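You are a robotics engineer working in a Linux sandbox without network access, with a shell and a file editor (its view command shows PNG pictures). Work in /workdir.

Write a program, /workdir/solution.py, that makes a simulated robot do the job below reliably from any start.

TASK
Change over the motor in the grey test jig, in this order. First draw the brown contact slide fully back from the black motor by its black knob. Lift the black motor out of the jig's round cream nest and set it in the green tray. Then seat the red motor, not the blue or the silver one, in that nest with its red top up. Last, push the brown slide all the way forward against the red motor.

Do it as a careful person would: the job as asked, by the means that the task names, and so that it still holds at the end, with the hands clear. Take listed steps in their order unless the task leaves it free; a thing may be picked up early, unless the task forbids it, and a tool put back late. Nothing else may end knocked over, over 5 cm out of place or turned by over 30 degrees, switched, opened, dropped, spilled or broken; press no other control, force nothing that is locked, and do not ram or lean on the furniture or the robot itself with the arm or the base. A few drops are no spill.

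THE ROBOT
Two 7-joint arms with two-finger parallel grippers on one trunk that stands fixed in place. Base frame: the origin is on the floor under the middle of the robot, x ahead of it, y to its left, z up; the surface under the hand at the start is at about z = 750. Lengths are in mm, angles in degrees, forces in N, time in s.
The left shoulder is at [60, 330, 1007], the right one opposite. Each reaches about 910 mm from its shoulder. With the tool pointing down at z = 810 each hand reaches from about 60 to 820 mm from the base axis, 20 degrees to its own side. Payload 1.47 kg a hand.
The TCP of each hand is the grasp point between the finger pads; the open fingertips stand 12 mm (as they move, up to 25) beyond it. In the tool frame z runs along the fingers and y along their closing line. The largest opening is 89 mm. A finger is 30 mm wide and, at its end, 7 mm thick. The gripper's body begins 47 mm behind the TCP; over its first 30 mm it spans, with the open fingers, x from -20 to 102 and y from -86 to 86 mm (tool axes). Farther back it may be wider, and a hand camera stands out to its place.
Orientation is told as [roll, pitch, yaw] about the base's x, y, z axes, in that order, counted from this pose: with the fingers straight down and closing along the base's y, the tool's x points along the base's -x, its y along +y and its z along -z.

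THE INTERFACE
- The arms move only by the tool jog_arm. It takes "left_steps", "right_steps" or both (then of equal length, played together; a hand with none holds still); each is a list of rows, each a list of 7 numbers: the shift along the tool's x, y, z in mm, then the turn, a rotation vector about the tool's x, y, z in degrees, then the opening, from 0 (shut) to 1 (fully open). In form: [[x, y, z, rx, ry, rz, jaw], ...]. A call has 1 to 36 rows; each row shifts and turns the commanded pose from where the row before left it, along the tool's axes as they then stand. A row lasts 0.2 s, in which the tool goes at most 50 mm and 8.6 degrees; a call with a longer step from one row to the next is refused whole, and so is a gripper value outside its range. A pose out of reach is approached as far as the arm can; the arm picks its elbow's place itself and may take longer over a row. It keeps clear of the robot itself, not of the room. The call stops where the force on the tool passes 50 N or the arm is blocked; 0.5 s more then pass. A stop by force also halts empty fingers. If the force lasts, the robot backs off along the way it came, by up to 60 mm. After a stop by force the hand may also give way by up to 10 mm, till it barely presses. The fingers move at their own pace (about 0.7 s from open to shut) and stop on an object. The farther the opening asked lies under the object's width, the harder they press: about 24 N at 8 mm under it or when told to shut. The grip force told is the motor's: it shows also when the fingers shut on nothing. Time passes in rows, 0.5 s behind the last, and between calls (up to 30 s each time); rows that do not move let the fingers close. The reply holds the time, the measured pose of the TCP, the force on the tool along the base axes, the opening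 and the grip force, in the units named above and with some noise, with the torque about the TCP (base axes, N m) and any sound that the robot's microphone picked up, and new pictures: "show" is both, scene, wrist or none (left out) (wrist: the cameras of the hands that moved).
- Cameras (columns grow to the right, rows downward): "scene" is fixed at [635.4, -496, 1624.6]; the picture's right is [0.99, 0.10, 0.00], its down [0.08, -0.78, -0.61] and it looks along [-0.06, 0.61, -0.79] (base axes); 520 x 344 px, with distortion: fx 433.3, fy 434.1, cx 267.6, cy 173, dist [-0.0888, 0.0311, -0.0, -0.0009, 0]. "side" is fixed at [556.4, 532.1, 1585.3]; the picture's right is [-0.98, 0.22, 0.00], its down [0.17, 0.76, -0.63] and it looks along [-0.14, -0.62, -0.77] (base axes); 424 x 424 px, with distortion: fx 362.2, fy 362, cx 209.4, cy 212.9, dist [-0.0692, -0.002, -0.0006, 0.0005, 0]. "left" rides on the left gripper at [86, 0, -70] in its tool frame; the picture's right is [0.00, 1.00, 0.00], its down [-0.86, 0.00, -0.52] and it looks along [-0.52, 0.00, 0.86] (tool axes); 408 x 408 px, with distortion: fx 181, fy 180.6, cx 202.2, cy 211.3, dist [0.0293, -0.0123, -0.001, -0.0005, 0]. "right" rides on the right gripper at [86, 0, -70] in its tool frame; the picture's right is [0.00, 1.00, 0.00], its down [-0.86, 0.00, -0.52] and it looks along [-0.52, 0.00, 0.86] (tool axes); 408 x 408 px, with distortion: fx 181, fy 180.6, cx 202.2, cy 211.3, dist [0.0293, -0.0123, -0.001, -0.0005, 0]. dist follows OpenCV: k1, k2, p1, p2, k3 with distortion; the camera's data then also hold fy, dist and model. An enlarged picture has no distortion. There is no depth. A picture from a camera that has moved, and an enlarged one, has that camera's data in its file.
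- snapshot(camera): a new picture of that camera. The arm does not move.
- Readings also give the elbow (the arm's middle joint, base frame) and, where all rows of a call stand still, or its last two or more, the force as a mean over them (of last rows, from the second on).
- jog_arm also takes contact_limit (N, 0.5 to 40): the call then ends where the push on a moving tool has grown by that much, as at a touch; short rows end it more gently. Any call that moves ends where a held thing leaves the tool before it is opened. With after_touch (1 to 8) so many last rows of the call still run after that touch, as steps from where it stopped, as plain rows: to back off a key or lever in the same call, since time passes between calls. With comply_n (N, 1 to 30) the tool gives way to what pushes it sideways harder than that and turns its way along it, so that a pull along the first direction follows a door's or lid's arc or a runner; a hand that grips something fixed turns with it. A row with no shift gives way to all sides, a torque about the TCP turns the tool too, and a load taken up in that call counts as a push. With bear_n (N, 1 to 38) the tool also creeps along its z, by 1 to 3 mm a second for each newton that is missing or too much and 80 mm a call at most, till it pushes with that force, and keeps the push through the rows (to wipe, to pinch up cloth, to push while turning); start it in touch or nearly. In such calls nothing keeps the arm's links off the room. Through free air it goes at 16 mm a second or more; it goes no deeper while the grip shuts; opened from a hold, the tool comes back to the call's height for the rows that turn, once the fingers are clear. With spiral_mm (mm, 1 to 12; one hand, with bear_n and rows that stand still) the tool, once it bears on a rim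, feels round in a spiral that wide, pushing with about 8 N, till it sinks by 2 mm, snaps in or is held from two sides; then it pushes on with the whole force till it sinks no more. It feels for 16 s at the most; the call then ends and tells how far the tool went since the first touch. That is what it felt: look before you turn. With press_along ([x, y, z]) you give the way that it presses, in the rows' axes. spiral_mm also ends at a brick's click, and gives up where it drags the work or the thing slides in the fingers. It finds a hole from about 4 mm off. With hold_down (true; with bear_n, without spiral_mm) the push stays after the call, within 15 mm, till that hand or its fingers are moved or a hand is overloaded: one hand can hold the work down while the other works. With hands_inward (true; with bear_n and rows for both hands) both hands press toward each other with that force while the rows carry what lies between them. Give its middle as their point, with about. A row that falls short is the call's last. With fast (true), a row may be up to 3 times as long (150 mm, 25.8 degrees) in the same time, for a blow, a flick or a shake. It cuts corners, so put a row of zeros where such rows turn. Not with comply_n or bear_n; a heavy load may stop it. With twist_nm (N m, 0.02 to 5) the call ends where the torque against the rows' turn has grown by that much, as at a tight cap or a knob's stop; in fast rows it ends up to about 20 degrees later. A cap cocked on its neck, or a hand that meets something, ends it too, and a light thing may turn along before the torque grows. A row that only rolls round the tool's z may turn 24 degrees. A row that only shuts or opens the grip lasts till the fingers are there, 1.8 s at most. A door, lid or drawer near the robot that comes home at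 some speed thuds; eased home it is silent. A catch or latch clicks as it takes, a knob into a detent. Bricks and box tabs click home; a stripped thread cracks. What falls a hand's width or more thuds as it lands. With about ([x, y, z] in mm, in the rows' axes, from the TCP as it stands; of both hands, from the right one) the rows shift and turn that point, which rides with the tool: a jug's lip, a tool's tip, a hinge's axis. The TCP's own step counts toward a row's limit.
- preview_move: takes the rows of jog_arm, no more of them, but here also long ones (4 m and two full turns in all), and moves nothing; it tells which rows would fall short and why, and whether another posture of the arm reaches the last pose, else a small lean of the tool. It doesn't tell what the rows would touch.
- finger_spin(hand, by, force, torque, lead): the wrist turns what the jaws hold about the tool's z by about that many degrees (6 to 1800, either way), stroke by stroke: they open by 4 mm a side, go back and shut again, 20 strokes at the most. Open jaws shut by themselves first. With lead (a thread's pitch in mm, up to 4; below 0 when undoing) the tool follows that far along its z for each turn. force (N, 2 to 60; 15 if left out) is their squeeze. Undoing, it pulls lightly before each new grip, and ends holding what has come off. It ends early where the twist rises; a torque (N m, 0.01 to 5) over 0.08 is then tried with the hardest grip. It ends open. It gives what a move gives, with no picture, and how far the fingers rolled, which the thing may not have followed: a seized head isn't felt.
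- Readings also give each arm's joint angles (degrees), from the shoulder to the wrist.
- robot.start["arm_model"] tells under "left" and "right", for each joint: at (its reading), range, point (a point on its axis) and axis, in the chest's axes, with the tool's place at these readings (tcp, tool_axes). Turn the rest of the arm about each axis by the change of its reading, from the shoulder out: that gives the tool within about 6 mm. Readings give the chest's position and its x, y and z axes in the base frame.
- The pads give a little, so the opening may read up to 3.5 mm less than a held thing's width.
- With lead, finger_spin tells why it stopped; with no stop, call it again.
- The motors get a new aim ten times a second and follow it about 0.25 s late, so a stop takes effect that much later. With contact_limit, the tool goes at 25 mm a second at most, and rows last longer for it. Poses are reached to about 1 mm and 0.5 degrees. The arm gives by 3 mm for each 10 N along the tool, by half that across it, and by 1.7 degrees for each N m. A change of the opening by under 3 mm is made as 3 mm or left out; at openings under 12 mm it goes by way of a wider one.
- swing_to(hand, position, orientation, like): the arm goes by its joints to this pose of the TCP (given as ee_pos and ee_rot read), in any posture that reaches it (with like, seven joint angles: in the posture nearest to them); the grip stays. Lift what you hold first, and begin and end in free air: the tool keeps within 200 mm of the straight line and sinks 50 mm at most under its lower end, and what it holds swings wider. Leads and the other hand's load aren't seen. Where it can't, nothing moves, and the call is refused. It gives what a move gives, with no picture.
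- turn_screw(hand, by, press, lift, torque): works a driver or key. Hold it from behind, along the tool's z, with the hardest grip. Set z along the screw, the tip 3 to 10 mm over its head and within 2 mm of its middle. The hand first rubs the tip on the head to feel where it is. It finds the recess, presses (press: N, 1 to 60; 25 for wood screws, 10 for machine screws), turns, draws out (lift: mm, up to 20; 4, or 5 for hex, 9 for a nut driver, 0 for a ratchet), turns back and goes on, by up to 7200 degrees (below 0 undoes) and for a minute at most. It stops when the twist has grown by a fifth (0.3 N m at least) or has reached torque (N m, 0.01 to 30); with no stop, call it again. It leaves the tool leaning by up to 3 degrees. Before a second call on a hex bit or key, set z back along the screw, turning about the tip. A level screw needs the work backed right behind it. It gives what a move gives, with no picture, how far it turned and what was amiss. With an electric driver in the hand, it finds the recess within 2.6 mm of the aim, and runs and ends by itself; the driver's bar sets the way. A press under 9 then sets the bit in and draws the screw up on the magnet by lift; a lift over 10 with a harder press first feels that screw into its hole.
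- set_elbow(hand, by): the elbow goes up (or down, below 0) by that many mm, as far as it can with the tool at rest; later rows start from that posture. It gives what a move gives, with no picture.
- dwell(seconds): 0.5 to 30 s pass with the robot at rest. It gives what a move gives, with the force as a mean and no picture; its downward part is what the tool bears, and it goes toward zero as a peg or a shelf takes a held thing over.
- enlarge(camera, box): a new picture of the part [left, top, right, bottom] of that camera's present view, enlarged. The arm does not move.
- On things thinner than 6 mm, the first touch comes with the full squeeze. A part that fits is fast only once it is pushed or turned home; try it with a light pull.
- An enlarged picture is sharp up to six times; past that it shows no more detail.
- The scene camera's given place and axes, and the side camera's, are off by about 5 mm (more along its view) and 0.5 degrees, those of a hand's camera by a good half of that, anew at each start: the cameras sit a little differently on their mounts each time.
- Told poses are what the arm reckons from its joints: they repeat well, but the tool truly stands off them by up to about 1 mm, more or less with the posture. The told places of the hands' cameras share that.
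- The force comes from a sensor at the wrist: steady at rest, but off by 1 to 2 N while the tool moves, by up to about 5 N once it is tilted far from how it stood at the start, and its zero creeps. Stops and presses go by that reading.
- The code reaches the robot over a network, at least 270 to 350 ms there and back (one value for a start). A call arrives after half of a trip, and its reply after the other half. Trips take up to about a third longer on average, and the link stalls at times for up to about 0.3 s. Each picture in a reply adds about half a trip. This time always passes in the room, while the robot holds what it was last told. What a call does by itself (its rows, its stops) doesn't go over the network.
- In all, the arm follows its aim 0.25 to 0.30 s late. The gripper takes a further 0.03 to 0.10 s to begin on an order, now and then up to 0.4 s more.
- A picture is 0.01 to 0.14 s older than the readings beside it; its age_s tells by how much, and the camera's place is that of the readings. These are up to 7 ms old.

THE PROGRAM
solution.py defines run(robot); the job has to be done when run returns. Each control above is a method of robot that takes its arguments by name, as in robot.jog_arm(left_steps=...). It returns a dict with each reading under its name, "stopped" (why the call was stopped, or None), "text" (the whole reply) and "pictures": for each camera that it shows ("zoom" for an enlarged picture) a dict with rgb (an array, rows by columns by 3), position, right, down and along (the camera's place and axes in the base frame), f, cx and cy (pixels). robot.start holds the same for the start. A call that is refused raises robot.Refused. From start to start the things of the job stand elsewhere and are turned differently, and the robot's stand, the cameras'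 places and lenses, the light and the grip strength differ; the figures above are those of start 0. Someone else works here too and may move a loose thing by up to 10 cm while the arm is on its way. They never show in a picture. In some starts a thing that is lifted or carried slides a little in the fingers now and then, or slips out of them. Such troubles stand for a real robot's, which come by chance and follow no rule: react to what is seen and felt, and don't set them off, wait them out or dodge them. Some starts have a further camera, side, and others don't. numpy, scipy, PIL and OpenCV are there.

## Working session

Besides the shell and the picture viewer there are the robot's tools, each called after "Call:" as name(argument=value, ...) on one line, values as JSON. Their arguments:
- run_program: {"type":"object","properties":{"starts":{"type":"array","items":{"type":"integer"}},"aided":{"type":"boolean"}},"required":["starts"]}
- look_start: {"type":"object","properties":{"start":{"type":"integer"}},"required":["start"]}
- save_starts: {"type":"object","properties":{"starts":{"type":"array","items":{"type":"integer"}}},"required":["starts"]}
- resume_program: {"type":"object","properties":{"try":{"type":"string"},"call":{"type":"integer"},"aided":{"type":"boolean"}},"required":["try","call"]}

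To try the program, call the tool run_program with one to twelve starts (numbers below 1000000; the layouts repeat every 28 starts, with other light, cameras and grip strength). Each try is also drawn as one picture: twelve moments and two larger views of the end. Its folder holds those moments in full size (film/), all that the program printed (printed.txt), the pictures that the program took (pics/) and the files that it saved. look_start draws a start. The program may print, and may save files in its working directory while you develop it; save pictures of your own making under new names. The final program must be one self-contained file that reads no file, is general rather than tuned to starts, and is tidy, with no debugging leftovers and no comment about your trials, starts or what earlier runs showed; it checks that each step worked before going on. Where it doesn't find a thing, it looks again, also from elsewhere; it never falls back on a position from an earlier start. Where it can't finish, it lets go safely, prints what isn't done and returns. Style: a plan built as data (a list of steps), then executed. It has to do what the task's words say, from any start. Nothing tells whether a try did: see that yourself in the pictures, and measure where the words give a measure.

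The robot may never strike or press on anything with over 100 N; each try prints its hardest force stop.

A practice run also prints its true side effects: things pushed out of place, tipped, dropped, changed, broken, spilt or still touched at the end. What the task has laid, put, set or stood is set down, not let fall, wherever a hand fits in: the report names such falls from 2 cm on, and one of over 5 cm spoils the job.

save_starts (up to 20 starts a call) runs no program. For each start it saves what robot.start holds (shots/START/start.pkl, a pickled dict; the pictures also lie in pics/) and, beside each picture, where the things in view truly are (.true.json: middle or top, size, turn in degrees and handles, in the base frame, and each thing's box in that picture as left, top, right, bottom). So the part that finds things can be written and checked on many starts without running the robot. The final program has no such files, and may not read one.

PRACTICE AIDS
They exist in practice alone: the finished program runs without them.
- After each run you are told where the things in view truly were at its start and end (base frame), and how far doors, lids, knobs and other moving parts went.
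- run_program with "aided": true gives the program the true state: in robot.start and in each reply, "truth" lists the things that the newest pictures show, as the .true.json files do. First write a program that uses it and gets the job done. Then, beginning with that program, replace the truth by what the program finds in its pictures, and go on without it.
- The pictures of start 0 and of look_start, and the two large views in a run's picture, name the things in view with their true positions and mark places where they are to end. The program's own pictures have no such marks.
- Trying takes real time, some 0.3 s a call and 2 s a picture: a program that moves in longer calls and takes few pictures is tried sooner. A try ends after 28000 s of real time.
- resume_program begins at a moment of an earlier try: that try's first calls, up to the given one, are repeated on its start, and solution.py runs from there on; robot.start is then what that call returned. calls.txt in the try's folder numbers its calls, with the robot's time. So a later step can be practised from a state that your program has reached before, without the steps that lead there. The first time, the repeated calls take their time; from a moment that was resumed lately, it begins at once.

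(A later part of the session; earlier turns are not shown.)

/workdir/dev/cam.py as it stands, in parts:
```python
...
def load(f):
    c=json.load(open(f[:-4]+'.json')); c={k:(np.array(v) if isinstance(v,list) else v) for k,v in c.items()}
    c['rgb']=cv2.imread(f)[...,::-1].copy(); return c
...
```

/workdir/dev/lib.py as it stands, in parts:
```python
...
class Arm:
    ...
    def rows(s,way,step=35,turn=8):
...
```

Call:
run_program(starts=[0,1,2,3,4,5], aided=true)

```text
start 0: the program ran to its end; ended at 100 s after 51 calls; force stops 0; side effects: none; picture: runs/006_start0/film.png
truly, at the start (base frame, mm): run test jig contact slide middle [515.0, -80.0, 815.0], slid to 36.0 (shut 0.0, open 36.0); nutless brushless motor middle [496.0, -30.0, 802.0], turned -90.0 degrees; tested motor tray top [755.0, -6.0, 754.0], turned -79.0 degrees; nutless brushless motor middle [366.0, 135.0, 758.0], turned -96.0 degrees; run test jig nest top [515.0, -30.0, 797.0], turned -90.0 degrees; run test jig throttle dial middle [410.0, -190.0, 798.0], turned to 0.0 degrees (shut 0.0, open 150.0); motor rotor middle [474.0, 129.0, 774.0], turned to 0.0 degrees (shut 0.0, open 360.0); motor rotor middle [385.0, 133.0, 774.0], turned to 0.0 degrees (shut 0.0, open 360.0); motor rotor middle [472.0, 192.0, 774.0], turned to 0.0 degrees (shut 0.0, open 360.0); nutless brushless motor middle [455.0, 127.0, 758.0], turned -85.0 degrees; motor rotor middle [515.0, -30.0, 817.0], turned to 0.0 degrees (shut 0.0, open 360.0); nutless brushless motor middle [453.0, 192.0, 758.0], turned -91.0 degrees; untested motor tray middle [410.0, 162.0, 757.0], turned -90.0 degrees; spare test lead middle [717.0, -260.0, 1117.0], turned -90.0 degrees; spare test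 lead middle [717.0, -290.0, 1107.0], turned -90.0 degrees; spare test lead middle [717.0, -320.0, 1097.0], turned -90.0 degrees
truly, at the end (base frame, mm): run test jig contact slide middle [515.0, -116.0, 815.0], slid to -0.0 (shut 0.0, open 36.0); nutless brushless motor middle [739.0, -11.0, 759.0], turned -71.0 degrees; tested motor tray top [755.0, -6.0, 754.0], turned -79.0 degrees; nutless brushless motor middle [496.0, -26.0, 802.0], turned -98.0 degrees; run test jig nest top [515.0, -30.0, 797.0], turned -90.0 degrees; motor rotor middle [472.0, 192.0, 774.0], turned to 0.0 degrees (shut 0.0, open 360.0); nutless brushless motor middle [453.0, 192.0, 758.0], turned -91.0 degrees; motor rotor middle [474.0, 129.0, 774.0], turned to 0.0 degrees (shut 0.0, open 360.0); untested motor tray middle [410.0, 162.0, 757.0], turned -90.0 degrees; nutless brushless motor middle [455.0, 127.0, 758.0], turned -85.0 degrees; clip lead middle [332.0, -397.0, 729.0]; clip lead middle [321.0, -382.0, 726.0]; run test jig throttle dial middle [410.0, -190.0, 798.0], turned to 0.0 degrees (shut 0.0, open 150.0); clip lead middle [312.0, -370.0, 725.0]; motor tray pack middle [458.0, 400.0, 715.0], turned -90.0 degrees; motor rotor middle [515.0, -29.0, 817.0], turned to 2.6 degrees (shut 0.0, open 360.0)
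truly, parts that move: run test jig contact slide slides from 0 (shut) to 36 (open) mm: 36 at the start, -0 to 36 on the way, -0 at the end; run test jig throttle dial turns from 0 (shut) to 150 (open) degrees: 0 at the start, 0 to 0 on the way, 0 at the end; motor rotor turns from 0 (shut) to 360 (open) degrees: 0 at the start, 0 to 0 on the way, 0 at the end; motor rotor turns from 0 (shut) to 360 (open) degrees: 0 at the start, 0 to 0 on the way, 0 at the end; motor rotor turns from 0 (shut) to 360 (open) degrees: 0 at the start, 0 to 0 on the way, 0 at the end; motor rotor turns from 0 (shut) to 360 (open) degrees: 0 at the start, 0 to 0 on the way, 0 at the end; motor rotor turns from 0 (shut) to 360 (open) degrees: -0.1 at the start, -0.1 to -0.1 on the way, -0.1 at the end; motor rotor turns from 0 (shut) to 360 (open) degrees: -0.1 at the start, -0.1 to -0.1 on the way, -0.1 at the end
grip right t 22.5 [514.8, -82.0, 853.7] [0.1, -0.2, -14.8] F [0.0, -0.2, 0.1] gap 17.6 23.4 stop 
pull right t 27.8 [514.7, -118.1, 853.8] [0.3, -0.2, -14.5] F [3.2, 11.1, -0.2] gap 17.6 24.1 stop 
grip right t 29.8 [514.8, -118.2, 853.8] [0.3, -0.2, -14.5] F [-0.1, 0.7, 0.1] gap 36.1 0.1 stop 
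grip left t 45.7 [510.3, -24.6, 832.7] [-0.1, 40.0, 135.0] F [-0.2, 0.0, 0.7] gap 34.8 23.8 stop 
down left t 57.4 [750.1, -2.4, 789.7] [0.0, 40.2, 154.5] F [0.1, 0.0, 0.4] gap 34.8 23.5 stop stopped in row 15 (left hand): the force on the tool changed by as muc
grip left t 58.7 [749.6, -2.3, 789.7] [0.0, 40.2, 154.5] F [-0.2, 0.1, 0.3] gap 54.8 0.1 stop 
red [-130.  163.   -8.]
grip left t 83.6 [385.1, 134.4, 790.1] [-0.1, 0.2, -0.2] F [-0.4, 0.4, 0.7] gap 34.8 23.5 stop 
seat left t 94.0 [514.5, -29.6, 832.8] [0.0, 0.0, -0.1] F [0.1, 0.2, 0.1] gap 34.8 24.4 stop stopped in row 11 (left hand): the force on the tool changed by as muc
grip left t 95.2 [514.7, -28.6, 832.8] [0.0, 0.0, -0.1] F [0.0, -0.1, 0.2] gap 54.8 0.0 stop

start 1: the program ran to its end; ended at 103 s after 51 calls; force stops 0; side effects: none; picture: runs/006_start1/film.png
truly, at the start (base frame, mm): run test jig contact slide middle [565.0, -80.0, 815.0], slid to 36.0 (shut 0.0, open 36.0); nutless brushless motor middle [546.0, -30.0, 802.0], turned -90.0 degrees; tested motor tray top [828.0, -52.0, 754.0], turned 117.0 degrees; nutless brushless motor middle [416.0, 135.0, 758.0], turned -96.0 degrees; run test jig nest top [565.0, -30.0, 797.0], turned -90.0 degrees; run test jig throttle dial middle [460.0, -190.0, 798.0], turned to 0.0 degrees (shut 0.0, open 150.0); motor rotor middle [435.0, 133.0, 774.0], turned to 0.0 degrees (shut 0.0, open 360.0); motor rotor middle [565.0, -30.0, 817.0], turned to 0.0 degrees (shut 0.0, open 360.0); motor rotor middle [524.0, 129.0, 774.0], turned to 0.0 degrees (shut 0.0, open 360.0); untested motor tray middle [460.0, 162.0, 757.0], turned -90.0 degrees; clip lead middle [362.0, -370.0, 725.0]; motor rotor middle [522.0, 192.0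, 774.0], turned to 0.0 degrees (shut 0.0, open 360.0); spare test lead middle [767.0, -260.0, 1117.0], turned -90.0 degrees; nutless brushless motor middle [505.0, 127.0, 758.0], turned -85.0 degrees; clip lead middle [371.0, -382.0, 726.0]; spare test lead middle [767.0, -290.0, 1107.0], turned -90.0 degrees
truly, at the end (base frame, mm): run test jig contact slide middle [565.0, -116.0, 815.0], slid to -0.0 (shut 0.0, open 36.0); nutless brushless motor middle [810.0, -58.0, 759.0], turned -75.0 degrees; tested motor tray top [828.0, -52.0, 754.0], turned 117.0 degrees; nutless brushless motor middle [547.0, -28.0, 802.0], turned -96.0 degrees; run test jig nest top [565.0, -30.0, 797.0], turned -90.0 degrees; motor rotor middle [522.0, 192.0, 774.0], turned to -0.0 degrees (shut 0.0, open 360.0); untested motor tray middle [460.0, 162.0, 757.0], turned -90.0 degrees; nutless brushless motor middle [503.0, 192.0, 758.0], turned -91.0 degrees; motor rotor middle [524.0, 129.0, 774.0], turned to 0.0 degrees (shut 0.0, open 360.0); clip lead middle [382.0, -397.0, 729.0]; clip lead middle [371.0, -382.0, 726.0]; clip lead middle [362.0, -370.0, 725.0]; nutless brushless motor middle [505.0, 127.0, 758.0], turned -85.0 degrees; run test jig throttle dial middle [460.0, -190.0, 798.0], turned to 0.0 degrees (shut 0.0, open 150.0); motor tray pack middle [508.0, 400.0, 715.0], turned -90.0 degrees; motor rotor middle [566.0, -30.0, 817.0], turned to 0.0 degrees (shut 0.0, open 360.0)
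truly, parts that move: run test jig contact slide slides from 0 (shut) to 36 (open) mm: 36 at the start, -0 to 36 on the way, -0 at the end; run test jig throttle dial turns from 0 (shut) to 150 (open) degrees: 0 at the start, 0 to 0 on the way, 0 at the end; motor rotor turns from 0 (shut) to 360 (open) degrees: 0 at the start, 0 to 0 on the way, 0 at the end; motor rotor turns from 0 (shut) to 360 (open) degrees: 0 at the start, -0.1 to 0 on the way, -0.1 at the end; motor rotor turns from 0 (shut) to 360 (open) degrees: 0 at the start, 0 to 0 on the way, 0 at the end; motor rotor turns from 0 (shut) to 360 (open) degrees: 0 at the start, 0 to 0 on the way, -0 at the end; motor rotor turns from 0 (shut) to 360 (open) degrees: -0.1 at the start, -0.1 to -0.1 on the way, -0.1 at the end; motor rotor turns from 0 (shut) to 360 (open) degrees: -1.6 at the start, -1.6 to -1.6 on the way, -1.6 at the end
grip right t 24.0 [564.8, -82.2, 854.0] [-0.1, -0.1, -15.0] F [-0.8, -1.1, 0.7] gap 17.7 28.4 stop 
pull right t 29.8 [564.9, -118.2, 854.1] [0.2, 0.0, -14.7] F [-0.8, 1.0, 0.1] gap 17.7 28.4 stop stopped in row 23 (right hand): the force on the tool changed by as mu
grip right t 31.3 [564.9, -118.6, 854.0] [0.1, 0.0, -14.7] F [-0.2, 0.2, 0.2] gap 35.9 0.1 stop 
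grip left t 46.5 [559.7, -24.9, 834.0] [0.0, 40.1, 135.1] F [0.1, 0.0, 0.2] gap 34.8 27.7 stop 
down left t 58.6 [820.8, -49.3, 791.1] [0.1, 40.3, 153.4] F [-0.2, 0.2, 0.0] gap 34.3 27.8 stop stopped in row 15 (left hand): the force on the tool changed by as muc
grip left t 60.2 [820.7, -48.8, 791.6] [0.1, 40.2, 153.4] F [0.0, -0.4, -0.2] gap 55.1 0.1 stop 
red [-130.  163.   -8.]
grip left t 86.0 [433.9, 131.1, 790.6] [0.1, 0.2, 0.2] F [-0.3, -0.5, 0.3] gap 34.8 27.8 stop 
seat left t 95.9 [565.3, -30.6, 833.5] [0.1, 0.2, 0.2] F [-0.1, -0.3, 0.1] gap 34.8 28.3 stop stopped in row 11 (left hand): the force on the tool changed by as muc
grip left t 97.3 [565.3, -30.5, 833.5] [0.1, 0.2, 0.3] F [-0.4, 0.1, -0.1] gap 54.3 0.0 stop

start 2: the program ran to its end; ended at 102 s after 51 calls; force stops 0; side effects: none; picture: runs/006_start2/film.png
truly, at the start (base frame, mm): run test jig contact slide middle [565.0, -80.0, 815.0], slid to 36.0 (shut 0.0, open 36.0); nutless brushless motor middle [546.0, -30.0, 802.0], turned -90.0 degrees; tested motor tray top [792.0, -50.0, 754.0], turned 77.0 degrees; nutless brushless motor middle [416.0, 135.0, 758.0], turned -96.0 degrees; run test jig nest top [565.0, -30.0, 797.0], turned -90.0 degrees; run test jig throttle dial middle [460.0, -190.0, 798.0], turned to 0.0 degrees (shut 0.0, open 150.0); motor rotor middle [435.0, 133.0, 774.0], turned to 0.0 degrees (shut 0.0, open 360.0); motor rotor middle [524.0, 129.0, 774.0], turned to 0.0 degrees (shut 0.0, open 360.0); motor rotor middle [522.0, 192.0, 774.0], turned to 0.0 degrees (shut 0.0, open 360.0); motor rotor middle [565.0, -30.0, 817.0], turned to 0.0 degrees (shut 0.0, open 360.0); untested motor tray middle [460.0, 162.0, 757.0], turned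 -90.0 degrees; nutless brushless motor middle [505.0, 127.0, 758.0], turned -85.0 degrees; nutless brushless motor middle [503.0, 192.0, 758.0], turned -91.0 degrees; spare test lead middle [767.0, -260.0, 1117.0], turned -90.0 degrees; spare test lead middle [767.0, -290.0, 1107.0], turned -90.0 degrees; clip lead middle [362.0, -370.0, 725.0]
truly, at the end (base frame, mm): run test jig contact slide middle [565.0, -116.0, 815.0], slid to -0.0 (shut 0.0, open 36.0); nutless brushless motor middle [775.0, -56.0, 759.0], turned -72.0 degrees; tested motor tray top [792.0, -50.0, 754.0], turned 77.0 degrees; nutless brushless motor middle [547.0, -29.0, 802.0], turned -96.0 degrees; run test jig nest top [565.0, -30.0, 797.0], turned -90.0 degrees; motor rotor middle [522.0, 192.0, 774.0], turned to -0.0 degrees (shut 0.0, open 360.0); untested motor tray middle [460.0, 162.0, 757.0], turned -90.0 degrees; nutless brushless motor middle [503.0, 192.0, 758.0], turned -91.0 degrees; motor rotor middle [524.0, 129.0, 774.0], turned to -0.0 degrees (shut 0.0, open 360.0); clip lead middle [382.0, -397.0, 729.0]; clip lead middle [371.0, -382.0, 726.0]; clip lead middle [362.0, -370.0, 725.0]; nutless brushless motor middle [505.0, 127.0, 758.0], turned -85.0 degrees; run test jig throttle dial middle [460.0, -190.0, 798.0], turned to 0.0 degrees (shut 0.0, open 150.0); motor tray pack middle [508.0, 400.0, 715.0], turned -90.0 degrees; motor rotor middle [566.0, -31.0, 817.0], turned to -0.5 degrees (shut 0.0, open 360.0)
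truly, parts that move: run test jig contact slide slides from 0 (shut) to 36 (open) mm: 36 at the start, -0 to 36 on the way, -0 at the end; run test jig throttle dial turns from 0 (shut) to 150 (open) degrees: 0 at the start, 0 to 0 on the way, 0 at the end; motor rotor turns from 0 (shut) to 360 (open) degrees: 0 at the start, 0 to 0 on the way, 0 at the end; motor rotor turns from 0 (shut) to 360 (open) degrees: 0 at the start, 0 to 0 on the way, -0 at the end; motor rotor turns from 0 (shut) to 360 (open) degrees: 0 at the start, 0 to 0 on the way, -0 at the end; motor rotor turns from 0 (shut) to 360 (open) degrees: 0 at the start, -0.2 to 0 on the way, -0.2 at the end; motor rotor turns from 0 (shut) to 360 (open) degrees: 0.6 at the start, 0.6 to 0.6 on the way, 0.6 at the end; motor rotor turns from 0 (shut) to 360 (open) degrees: 0.6 at the start, 0.6 to 0.6 on the way, 0.6 at the end
grip right t 23.7 [564.8, -82.3, 853.3] [-0.2, 0.1, -15.1] F [0.5, 0.0, 0.2] gap 17.6 27.7 stop 
pull right t 29.0 [564.9, -118.1, 853.2] [0.2, 0.1, -14.7] F [2.5, 10.0, 0.1] gap 17.6 28.1 stop 
grip right t 30.7 [564.9, -118.1, 853.2] [0.2, 0.1, -14.7] F [-0.1, 0.2, 0.1] gap 35.9 0.0 stop 
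grip left t 47.1 [559.9, -25.2, 833.6] [-0.2, 40.0, 135.0] F [-0.2, 0.1, 1.5] gap 34.7 27.9 stop 
down left t 58.6 [786.9, -46.1, 791.0] [-0.1, 39.9, 152.5] F [0.7, 0.2, -0.1] gap 34.7 27.8 stop stopped in row 16 (left hand): the force on the tool changed by as muc
grip left t 59.9 [786.9, -46.2, 790.9] [-0.1, 39.9, 152.4] F [0.2, 0.4, -0.3] gap 55.0 0.0 stop 
red [-130.  163.   -8.]
grip left t 85.0 [434.2, 131.3, 788.3] [-0.1, -0.1, 0.3] F [0.2, 0.2, 0.6] gap 34.7 27.8 stop 
seat left t 94.8 [565.2, -30.8, 831.3] [-0.1, -0.2, 0.3] F [0.4, 0.2, 0.5] gap 34.7 27.2 stop stopped in row 11 (left hand): the force on the tool changed by as muc
grip left t 96.1 [565.2, -30.7, 831.3] [-0.1, -0.2, 0.3] F [0.3, 0.4, 0.1] gap 54.2 0.0 stop

start 3: the program ran to its end; ended at 103 s after 51 calls; force stops 0; side effects: none; picture: runs/006_start3/film.png
truly, at the start (base frame, mm): run test jig contact slide middle [565.0, -80.0, 815.0], slid to 36.0 (shut 0.0, open 36.0); nutless brushless motor middle [546.0, -30.0, 802.0], turned -90.0 degrees; tested motor tray top [807.0, 90.0, 754.0], turned 174.0 degrees; nutless brushless motor middle [416.0, 135.0, 758.0], turned -96.0 degrees; run test jig nest top [565.0, -30.0, 797.0], turned -90.0 degrees; run test jig throttle dial middle [460.0, -190.0, 798.0], turned to 0.0 degrees (shut 0.0, open 150.0); motor rotor middle [435.0, 133.0, 774.0], turned to 0.0 degrees (shut 0.0, open 360.0); motor rotor middle [522.0, 192.0, 774.0], turned to 0.0 degrees (shut 0.0, open 360.0); motor rotor middle [565.0, -30.0, 817.0], turned to 0.0 degrees (shut 0.0, open 360.0); motor rotor middle [524.0, 129.0, 774.0], turned to 0.0 degrees (shut 0.0, open 360.0); untested motor tray middle [460.0, 162.0, 757.0], turned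 -90.0 degrees; nutless brushless motor middle [503.0, 192.0, 758.0], turned -91.0 degrees; nutless brushless motor middle [505.0, 127.0, 758.0], turned -85.0 degrees; clip lead middle [362.0, -370.0, 725.0]; clip lead middle [371.0, -382.0, 726.0]; clip lead middle [382.0, -397.0, 729.0]
truly, at the end (base frame, mm): run test jig contact slide middle [565.0, -116.0, 815.0], slid to -0.0 (shut 0.0, open 36.0); nutless brushless motor middle [792.0, 82.0, 759.0], turned -64.0 degrees; tested motor tray top [807.0, 90.0, 754.0], turned 174.0 degrees; nutless brushless motor middle [547.0, -28.0, 802.0], turned -96.0 degrees; run test jig nest top [565.0, -30.0, 797.0], turned -90.0 degrees; motor rotor middle [522.0, 192.0, 774.0], turned to -0.0 degrees (shut 0.0, open 360.0); untested motor tray middle [460.0, 162.0, 757.0], turned -90.0 degrees; nutless brushless motor middle [503.0, 192.0, 758.0], turned -91.0 degrees; motor rotor middle [524.0, 129.0, 774.0], turned to 0.0 degrees (shut 0.0, open 360.0); clip lead middle [382.0, -397.0, 729.0]; clip lead middle [371.0, -382.0, 726.0]; clip lead middle [362.0, -370.0, 725.0]; nutless brushless motor middle [505.0, 127.0, 758.0], turned -85.0 degrees; run test jig throttle dial middle [460.0, -190.0, 798.0], turned to 0.0 degrees (shut 0.0, open 150.0); motor tray pack middle [508.0, 400.0, 715.0], turned -90.0 degrees; motor rotor middle [566.0, -30.0, 817.0], turned to 0.0 degrees (shut 0.0, open 360.0)
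truly, parts that move: run test jig contact slide slides from 0 (shut) to 36 (open) mm: 36 at the start, -0 to 36 on the way, -0 at the end; run test jig throttle dial turns from 0 (shut) to 150 (open) degrees: 0 at the start, 0 to 0 on the way, 0 at the end; motor rotor turns from 0 (shut) to 360 (open) degrees: 0 at the start, 0 to 0 on the way, 0 at the end; motor rotor turns from 0 (shut) to 360 (open) degrees: 0 at the start, 0 to 0 on the way, -0 at the end; motor rotor turns from 0 (shut) to 360 (open) degrees: 0 at the start, 0 to 0 on the way, 0 at the end; motor rotor turns from 0 (shut) to 360 (open) degrees: 0 at the start, 0 to 0 on the way, 0 at the end; motor rotor turns from 0 (shut) to 360 (open) degrees: 0 at the start, 0 to 0 on the way, 0 at the end; motor rotor turns from 0 (shut) to 360 (open) degrees: 0 at the start, 0 to 0 on the way, 0 at the end
grip right t 23.6 [564.8, -81.8, 853.2] [-0.1, -0.1, -15.2] F [-0.1, -0.4, -0.3] gap 17.6 27.3 stop 
pull right t 29.0 [564.9, -118.1, 853.2] [0.3, -0.1, -14.9] F [1.8, 11.2, -0.4] gap 17.6 28.4 stop 
grip right t 30.6 [565.0, -118.1, 853.3] [0.3, -0.1, -14.9] F [-0.2, 0.2, -0.3] gap 36.0 0.1 stop 
grip left t 46.8 [559.9, -24.5, 833.4] [0.0, 40.1, 135.0] F [0.4, -0.3, -0.3] gap 34.7 27.5 stop 
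down left t 58.7 [801.8, 92.1, 790.3] [-0.2, 40.5, 162.0] F [-0.4, -0.3, -0.4] gap 34.7 28.1 stop stopped in row 15 (left hand): the force on the tool changed by as muc
grip left t 59.9 [800.7, 92.3, 790.6] [-0.2, 40.0, 162.0] F [-0.2, -0.3, -0.6] gap 54.7 0.1 stop 
red [-130.  163.   -8.]
grip left t 86.0 [434.1, 131.6, 792.3] [0.0, 0.3, 0.2] F [0.0, -0.5, 0.4] gap 34.7 28.2 stop 
seat left t 96.3 [564.8, -30.2, 835.2] [0.0, 0.3, 0.3] F [-0.1, -0.1, 0.7] gap 34.7 28.0 stop stopped in row 10 (left hand): the force on the tool changed by as muc
grip left t 97.5 [564.8, -30.2, 835.2] [0.0, 0.3, 0.3] F [-0.1, -0.1, 0.3] gap 54.4 0.1 stop

start 4: the program ran to its end; ended at 104 s after 51 calls; force stops 0; side effects: none; picture: runs/006_start4/film.png
truly, at the start (base frame, mm): run test jig contact slide middle [615.0, -80.0, 815.0], slid to 36.0 (shut 0.0, open 36.0); nutless brushless motor middle [596.0, -30.0, 802.0], turned -90.0 degrees; tested motor tray top [885.0, 92.0, 754.0], turned -38.0 degrees; nutless brushless motor middle [466.0, 135.0, 758.0], turned -96.0 degrees; run test jig nest top [615.0, -30.0, 797.0], turned -90.0 degrees; run test jig throttle dial middle [510.0, -190.0, 798.0], turned to 0.0 degrees (shut 0.0, open 150.0); motor rotor middle [485.0, 133.0, 774.0], turned to 0.0 degrees (shut 0.0, open 360.0); untested motor tray middle [510.0, 162.0, 757.0], turned -90.0 degrees; motor rotor middle [574.0, 129.0, 774.0], turned to 0.0 degrees (shut 0.0, open 360.0); motor rotor middle [572.0, 192.0, 774.0], turned to 0.0 degrees (shut 0.0, open 360.0); nutless brushless motor middle [555.0, 127.0, 758.0], turned -84.0 degrees; nutless brushless motor middle [553.0, 192.0, 758.0], turned -91.0 degrees; motor rotor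 middle [615.0, -30.0, 817.0], turned to 0.0 degrees (shut 0.0, open 360.0); clip lead middle [412.0, -369.0, 725.0]; clip lead middle [421.0, -382.0, 726.0]
truly, at the end (base frame, mm): run test jig contact slide middle [615.0, -116.0, 815.0], slid to -0.0 (shut 0.0, open 36.0); nutless brushless motor middle [869.0, 84.0, 759.0], turned -62.0 degrees; tested motor tray top [885.0, 92.0, 754.0], turned -39.0 degrees; nutless brushless motor middle [597.0, -28.0, 802.0], turned -96.0 degrees; run test jig nest top [615.0, -30.0, 797.0], turned -90.0 degrees; untested motor tray middle [510.0, 162.0, 757.0], turned -90.0 degrees; motor rotor middle [572.0, 192.0, 774.0], turned to -0.0 degrees (shut 0.0, open 360.0); clip lead middle [412.0, -369.0, 725.0]; clip lead middle [421.0, -382.0, 726.0]; clip lead middle [432.0, -396.0, 729.0]; nutless brushless motor middle [553.0, 192.0, 758.0], turned -91.0 degrees; motor rotor middle [574.0, 129.0, 774.0], turned to -0.0 degrees (shut 0.0, open 360.0); nutless brushless motor middle [555.0, 127.0, 758.0], turned -84.0 degrees; run test jig throttle dial middle [510.0, -190.0, 798.0], turned to 0.0 degrees (shut 0.0, open 150.0); motor tray pack middle [558.0, 400.0, 715.0], turned -90.0 degrees; motor rotor middle [616.0, -30.0, 817.0], turned to 0.1 degrees (shut 0.0, open 360.0)
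truly, parts that move: run test jig contact slide slides from 0 (shut) to 36 (open) mm: 36 at the start, -0 to 36 on the way, -0 at the end; run test jig throttle dial turns from 0 (shut) to 150 (open) degrees: 0 at the start, 0 to 0 on the way, 0 at the end; motor rotor turns from 0 (shut) to 360 (open) degrees: 0 at the start, 0 to 0 on the way, 0 at the end; motor rotor turns from 0 (shut) to 360 (open) degrees: 0 at the start, 0 to 0 on the way, -0 at the end; motor rotor turns from 0 (shut) to 360 (open) degrees: 0 at the start, 0 to 0 on the way, -0 at the end; motor rotor turns from 0 (shut) to 360 (open) degrees: 0 at the start, 0 to 0 on the way, 0 at the end; motor rotor turns from 0 (shut) to 360 (open) degrees: -0.1 at the start, -0.1 to 0.1 on the way, 0.1 at the end; motor rotor turns from 0 (shut) to 360 (open) degrees: -0.1 at the start, -0.1 to -0.1 on the way, -0.1 at the end
grip right t 25.9 [615.4, -82.8, 855.0] [-0.1, 0.0, -14.8] F [-0.5, -1.5, 0.4] gap 17.7 28.0 stop 
pull right t 31.1 [615.2, -118.6, 854.8] [0.2, -0.1, -14.5] F [3.2, 8.2, -0.3] gap 17.7 27.8 stop 
grip right t 33.2 [615.2, -118.7, 854.7] [0.1, -0.1, -14.5] F [0.5, -0.2, -0.1] gap 35.9 0.1 stop 
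grip left t 49.7 [609.8, -24.1, 833.9] [-0.1, 39.9, 135.1] F [0.1, -0.3, 0.3] gap 34.8 27.8 stop 
down left t 61.6 [877.7, 95.3, 790.6] [0.1, 40.3, 164.0] F [0.3, -0.4, -0.1] gap 34.8 27.7 stop stopped in row 15 (left hand): the force on the tool changed by as muc
grip left t 62.8 [876.6, 95.6, 790.6] [0.1, 40.3, 164.0] F [0.2, -0.5, 0.1] gap 54.9 0.0 stop 
red [-130.  163.   -8.]
grip left t 87.5 [484.5, 132.3, 790.4] [0.1, 0.3, 0.2] F [0.2, 0.1, 0.6] gap 34.8 27.7 stop 
seat left t 96.9 [615.2, -30.4, 833.6] [0.1, 0.3, 0.2] F [0.5, 0.0, 0.4] gap 34.8 27.9 stop stopped in row 10 (left hand): the force on the tool changed by as muc
grip left t 98.1 [615.1, -30.4, 833.6] [0.1, 0.3, 0.2] F [0.3, 0.0, 0.1] gap 54.3 0.1 stop

start 5: the program ran to its end; ended at 103 s after 51 calls; force stops 0; side effects: none; picture: runs/006_start5/film.png
truly, at the start (base frame, mm): run test jig contact slide middle [515.0, -80.0, 815.0], slid to 36.0 (shut 0.0, open 36.0); nutless brushless motor middle [496.0, -30.0, 802.0], turned -90.0 degrees; tested motor tray top [808.0, 78.0, 754.0], turned -37.0 degrees; nutless brushless motor middle [366.0, 135.0, 758.0], turned -96.0 degrees; run test jig nest top [515.0, -30.0, 797.0], turned -90.0 degrees; run test jig throttle dial middle [410.0, -190.0, 798.0], turned to 0.0 degrees (shut 0.0, open 150.0); motor rotor middle [472.0, 192.0, 774.0], turned to 0.0 degrees (shut 0.0, open 360.0); motor rotor middle [385.0, 133.0, 774.0], turned to 0.0 degrees (shut 0.0, open 360.0); motor rotor middle [474.0, 129.0, 774.0], turned to 0.0 degrees (shut 0.0, open 360.0); motor rotor middle [515.0, -30.0, 817.0], turned to 0.0 degrees (shut 0.0, open 360.0); nutless brushless motor middle [453.0, 192.0, 758.0], turned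 -91.0 degrees; untested motor tray middle [410.0, 162.0, 757.0], turned -90.0 degrees; nutless brushless motor middle [455.0, 127.0, 758.0], turned -85.0 degrees; spare test lead middle [717.0, -260.0, 1117.0], turned -90.0 degrees; spare test lead middle [717.0, -290.0, 1107.0], turned -90.0 degrees; spare test lead middle [717.0, -320.0, 1097.0], turned -90.0 degrees
truly, at the end (base frame, mm): run test jig contact slide middle [515.0, -116.0, 815.0], slid to -0.0 (shut 0.0, open 36.0); nutless brushless motor middle [792.0, 70.0, 759.0], turned -64.0 degrees; tested motor tray top [808.0, 78.0, 754.0], turned -37.0 degrees; nutless brushless motor middle [497.0, -28.0, 802.0], turned -97.0 degrees; run test jig nest top [515.0, -30.0, 797.0], turned -90.0 degrees; motor rotor middle [472.0, 192.0, 774.0], turned to -0.0 degrees (shut 0.0, open 360.0); nutless brushless motor middle [453.0, 192.0, 758.0], turned -91.0 degrees; motor rotor middle [474.0, 129.0, 774.0], turned to -0.0 degrees (shut 0.0, open 360.0); untested motor tray middle [410.0, 162.0, 757.0], turned -90.0 degrees; nutless brushless motor middle [455.0, 127.0, 758.0], turned -85.0 degrees; clip lead middle [332.0, -397.0, 729.0]; clip lead middle [321.0, -382.0, 726.0]; run test jig throttle dial middle [410.0, -190.0, 798.0], turned to 0.0 degrees (shut 0.0, open 150.0); clip lead middle [312.0, -370.0, 725.0]; motor tray pack middle [458.0, 400.0, 715.0], turned -90.0 degrees; motor rotor middle [516.0, -31.0, 817.0], turned to 1.0 degrees (shut 0.0, open 360.0)
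truly, parts that move: run test jig contact slide slides from 0 (shut) to 36 (open) mm: 36 at the start, -0 to 36 on the way, -0 at the end; run test jig throttle dial turns from 0 (shut) to 150 (open) degrees: 0 at the start, 0 to 0 on the way, 0 at the end; motor rotor turns from 0 (shut) to 360 (open) degrees: 0 at the start, 0 to 0 on the way, -0 at the end; motor rotor turns from 0 (shut) to 360 (open) degrees: 0 at the start, 0 to 0 on the way, 0 at the end; motor rotor turns from 0 (shut) to 360 (open) degrees: 0 at the start, 0 to 0 on the way, -0 at the end; motor rotor turns from 0 (shut) to 360 (open) degrees: 0 at the start, 0 to 0 on the way, 0 at the end; motor rotor turns from 0 (shut) to 360 (open) degrees: -0.1 at the start, -0.1 to -0.1 on the way, -0.1 at the end; motor rotor turns from 0 (shut) to 360 (open) degrees: -0.3 at the start, -0.3 to -0.3 on the way, -0.3 at the end
grip right t 23.6 [515.3, -82.3, 854.0] [0.0, 0.0, -15.0] F [-0.6, -1.4, 0.7] gap 17.6 27.9 stop 
pull right t 28.9 [515.1, -118.4, 853.7] [0.3, 0.1, -14.6] F [1.0, 10.6, -0.1] gap 17.6 28.3 stop 
grip right t 31.0 [515.1, -118.4, 853.7] [0.3, 0.1, -14.6] F [0.0, 0.0, -0.1] gap 36.0 0.1 stop 
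grip left t 47.5 [510.5, -24.3, 834.1] [0.1, 40.1, 135.1] F [0.3, 0.1, 0.7] gap 34.9 27.9 stop 
down left t 59.9 [802.4, 81.2, 791.2] [-0.1, 40.0, 161.2] F [0.4, 0.4, 0.2] gap 34.9 28.0 stop stopped in row 15 (left hand): the force on the tool changed by as muc
grip left t 61.1 [802.4, 81.1, 791.2] [-0.1, 40.0, 161.2] F [0.1, 0.2, 0.3] gap 54.7 0.2 stop 
red [-130.  163.   -8.]
grip left t 86.9 [383.8, 131.3, 788.6] [-0.1, -0.1, 0.4] F [0.5, -0.2, 0.5] gap 34.9 27.6 stop 
seat left t 96.7 [515.1, -31.0, 830.7] [-0.1, -0.1, 0.4] F [0.4, -0.3, 0.4] gap 34.9 27.8 stop stopped in row 11 (left hand): the force on the tool changed by as muc
grip left t 97.9 [515.1, -30.9, 830.7] [0.0, -0.1, 0.4] F [0.3, -0.1, 0.2] gap 54.5 0.0 stop
```

```bash
cd /workdir; find runs/006_start0 -name '*.pkl'; cat > dev/v1.py <<'E'
import pickle,sys,glob,cv2,numpy as np
tags=sys.argv[2].split(','); rows=[]
for f in sorted(glob.glob(sys.argv[1]+'/**/log.pkl',recursive=True)):
    log={e['tag']:e for e in pickle.load(open(f,'rb'))}
    rows.append(np.vstack([cv2.resize(list(log[t]['pics'].values())[0]['rgb'][...,::-1],(300,300),interpolation=cv2.INTER_AREA) for t in tags]))
    print([list(log[t]['pics'].values())[0]['rgb'].shape for t in tags], [list(log[t]['pics'].values())[0]['f'] for t in tags])
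cv2.imwrite('dev/m.png',np.hstack(rows))
E
python dev/v1.py 'runs/006_*' survey,v2,tray,overtray,r2; python - <<'E'
import pickle,glob,numpy as np
for d in sorted(glob.glob('/workdir/shots/*'))[:8]:
    s=pickle.load(open(d+'/start.pkl','rb')); c=s['pictures']['left']; print(c['f'],c['cx'],c['cy'],c['dist'],c['rgb'].shape,(c['position']-s['left_ee_pos']).round(1),c['along'])
E
```

```text
runs/006_start0/log.pkl
[(408, 408, 3), (408, 408, 3), (408, 408, 3), (408, 408, 3), (408, 408, 3)] [181.0, 521.0, 181.0, 181.0, 490.2]
[(408, 408, 3), (408, 408, 3), (408, 408, 3), (408, 408, 3), (408, 408, 3)] [181.0, 524.7, 181.0, 181.0, 496.9]
[(408, 408, 3), (408, 408, 3), (408, 408, 3), (408, 408, 3), (408, 408, 3)] [181.0, 522.5, 181.0, 181.0, 490.2]
[(408, 408, 3), (408, 408, 3), (408, 408, 3), (408, 408, 3), (408, 408, 3)] [181.0, 524.7, 181.0, 181.0, 503.4]
[(408, 408, 3), (408, 408, 3), (408, 408, 3), (408, 408, 3), (408, 408, 3)] [181.0, 522.5, 181.0, 181.0, 496.9]
[(408, 408, 3), (408, 408, 3), (408, 408, 3), (408, 408, 3), (408, 408, 3)] [181.0, 521.0, 181.0, 181.0, 488.1]
181.0 202.2 211.3 [ 0.0293 -0.0123 -0.001  -0.0005  0.    ] (408, 408, 3) [-86.    1.6  69. ] [ 0.5181 -0.0017 -0.8553]
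181.0 202.2 211.3 [ 0.0293 -0.0123 -0.001  -0.0005  0.    ] (408, 408, 3) [-85.7   1.5  69.4] [ 5.179e-01  4.000e-04 -8.555e-01]
181.0 202.2 211.3 [ 0.0293 -0.0123 -0.001  -0.0005  0.    ] (408, 408, 3) [-85.9   1.5  69.4] [ 0.5188 -0.0009 -0.8549]
181.0 202.2 211.3 [ 0.0293 -0.0123 -0.001  -0.0005  0.    ] (408, 408, 3) [-86.1   1.4  69.2] [ 0.5179 -0.0032 -0.8555]
181.0 202.2 211.3 [ 0.0293 -0.0123 -0.001  -0.0005  0.    ] (408, 408, 3) [-85.7   1.4  69.1] [ 0.5178 -0.0009 -0.8554]
181.0 202.2 211.3 [ 0.0293 -0.0123 -0.001  -0.0005  0.    ] (408, 408, 3) [-85.7   1.4  69.6] [ 5.155e-01  4.000e-04 -8.569e-01]
181.0 202.2 211.3 [ 0.0293 -0.0123 -0.001  -0.0005  0.    ] (408, 408, 3) [-86.    1.7  69.5] [ 5.172e-01 -5.000e-04 -8.559e-01]
181.0 202.2 211.3 [ 0.0293 -0.0123 -0.001  -0.0005  0.    ] (408, 408, 3) [-85.7   1.7  69.3] [ 5.180e-01 -6.000e-04 -8.554e-01]
```

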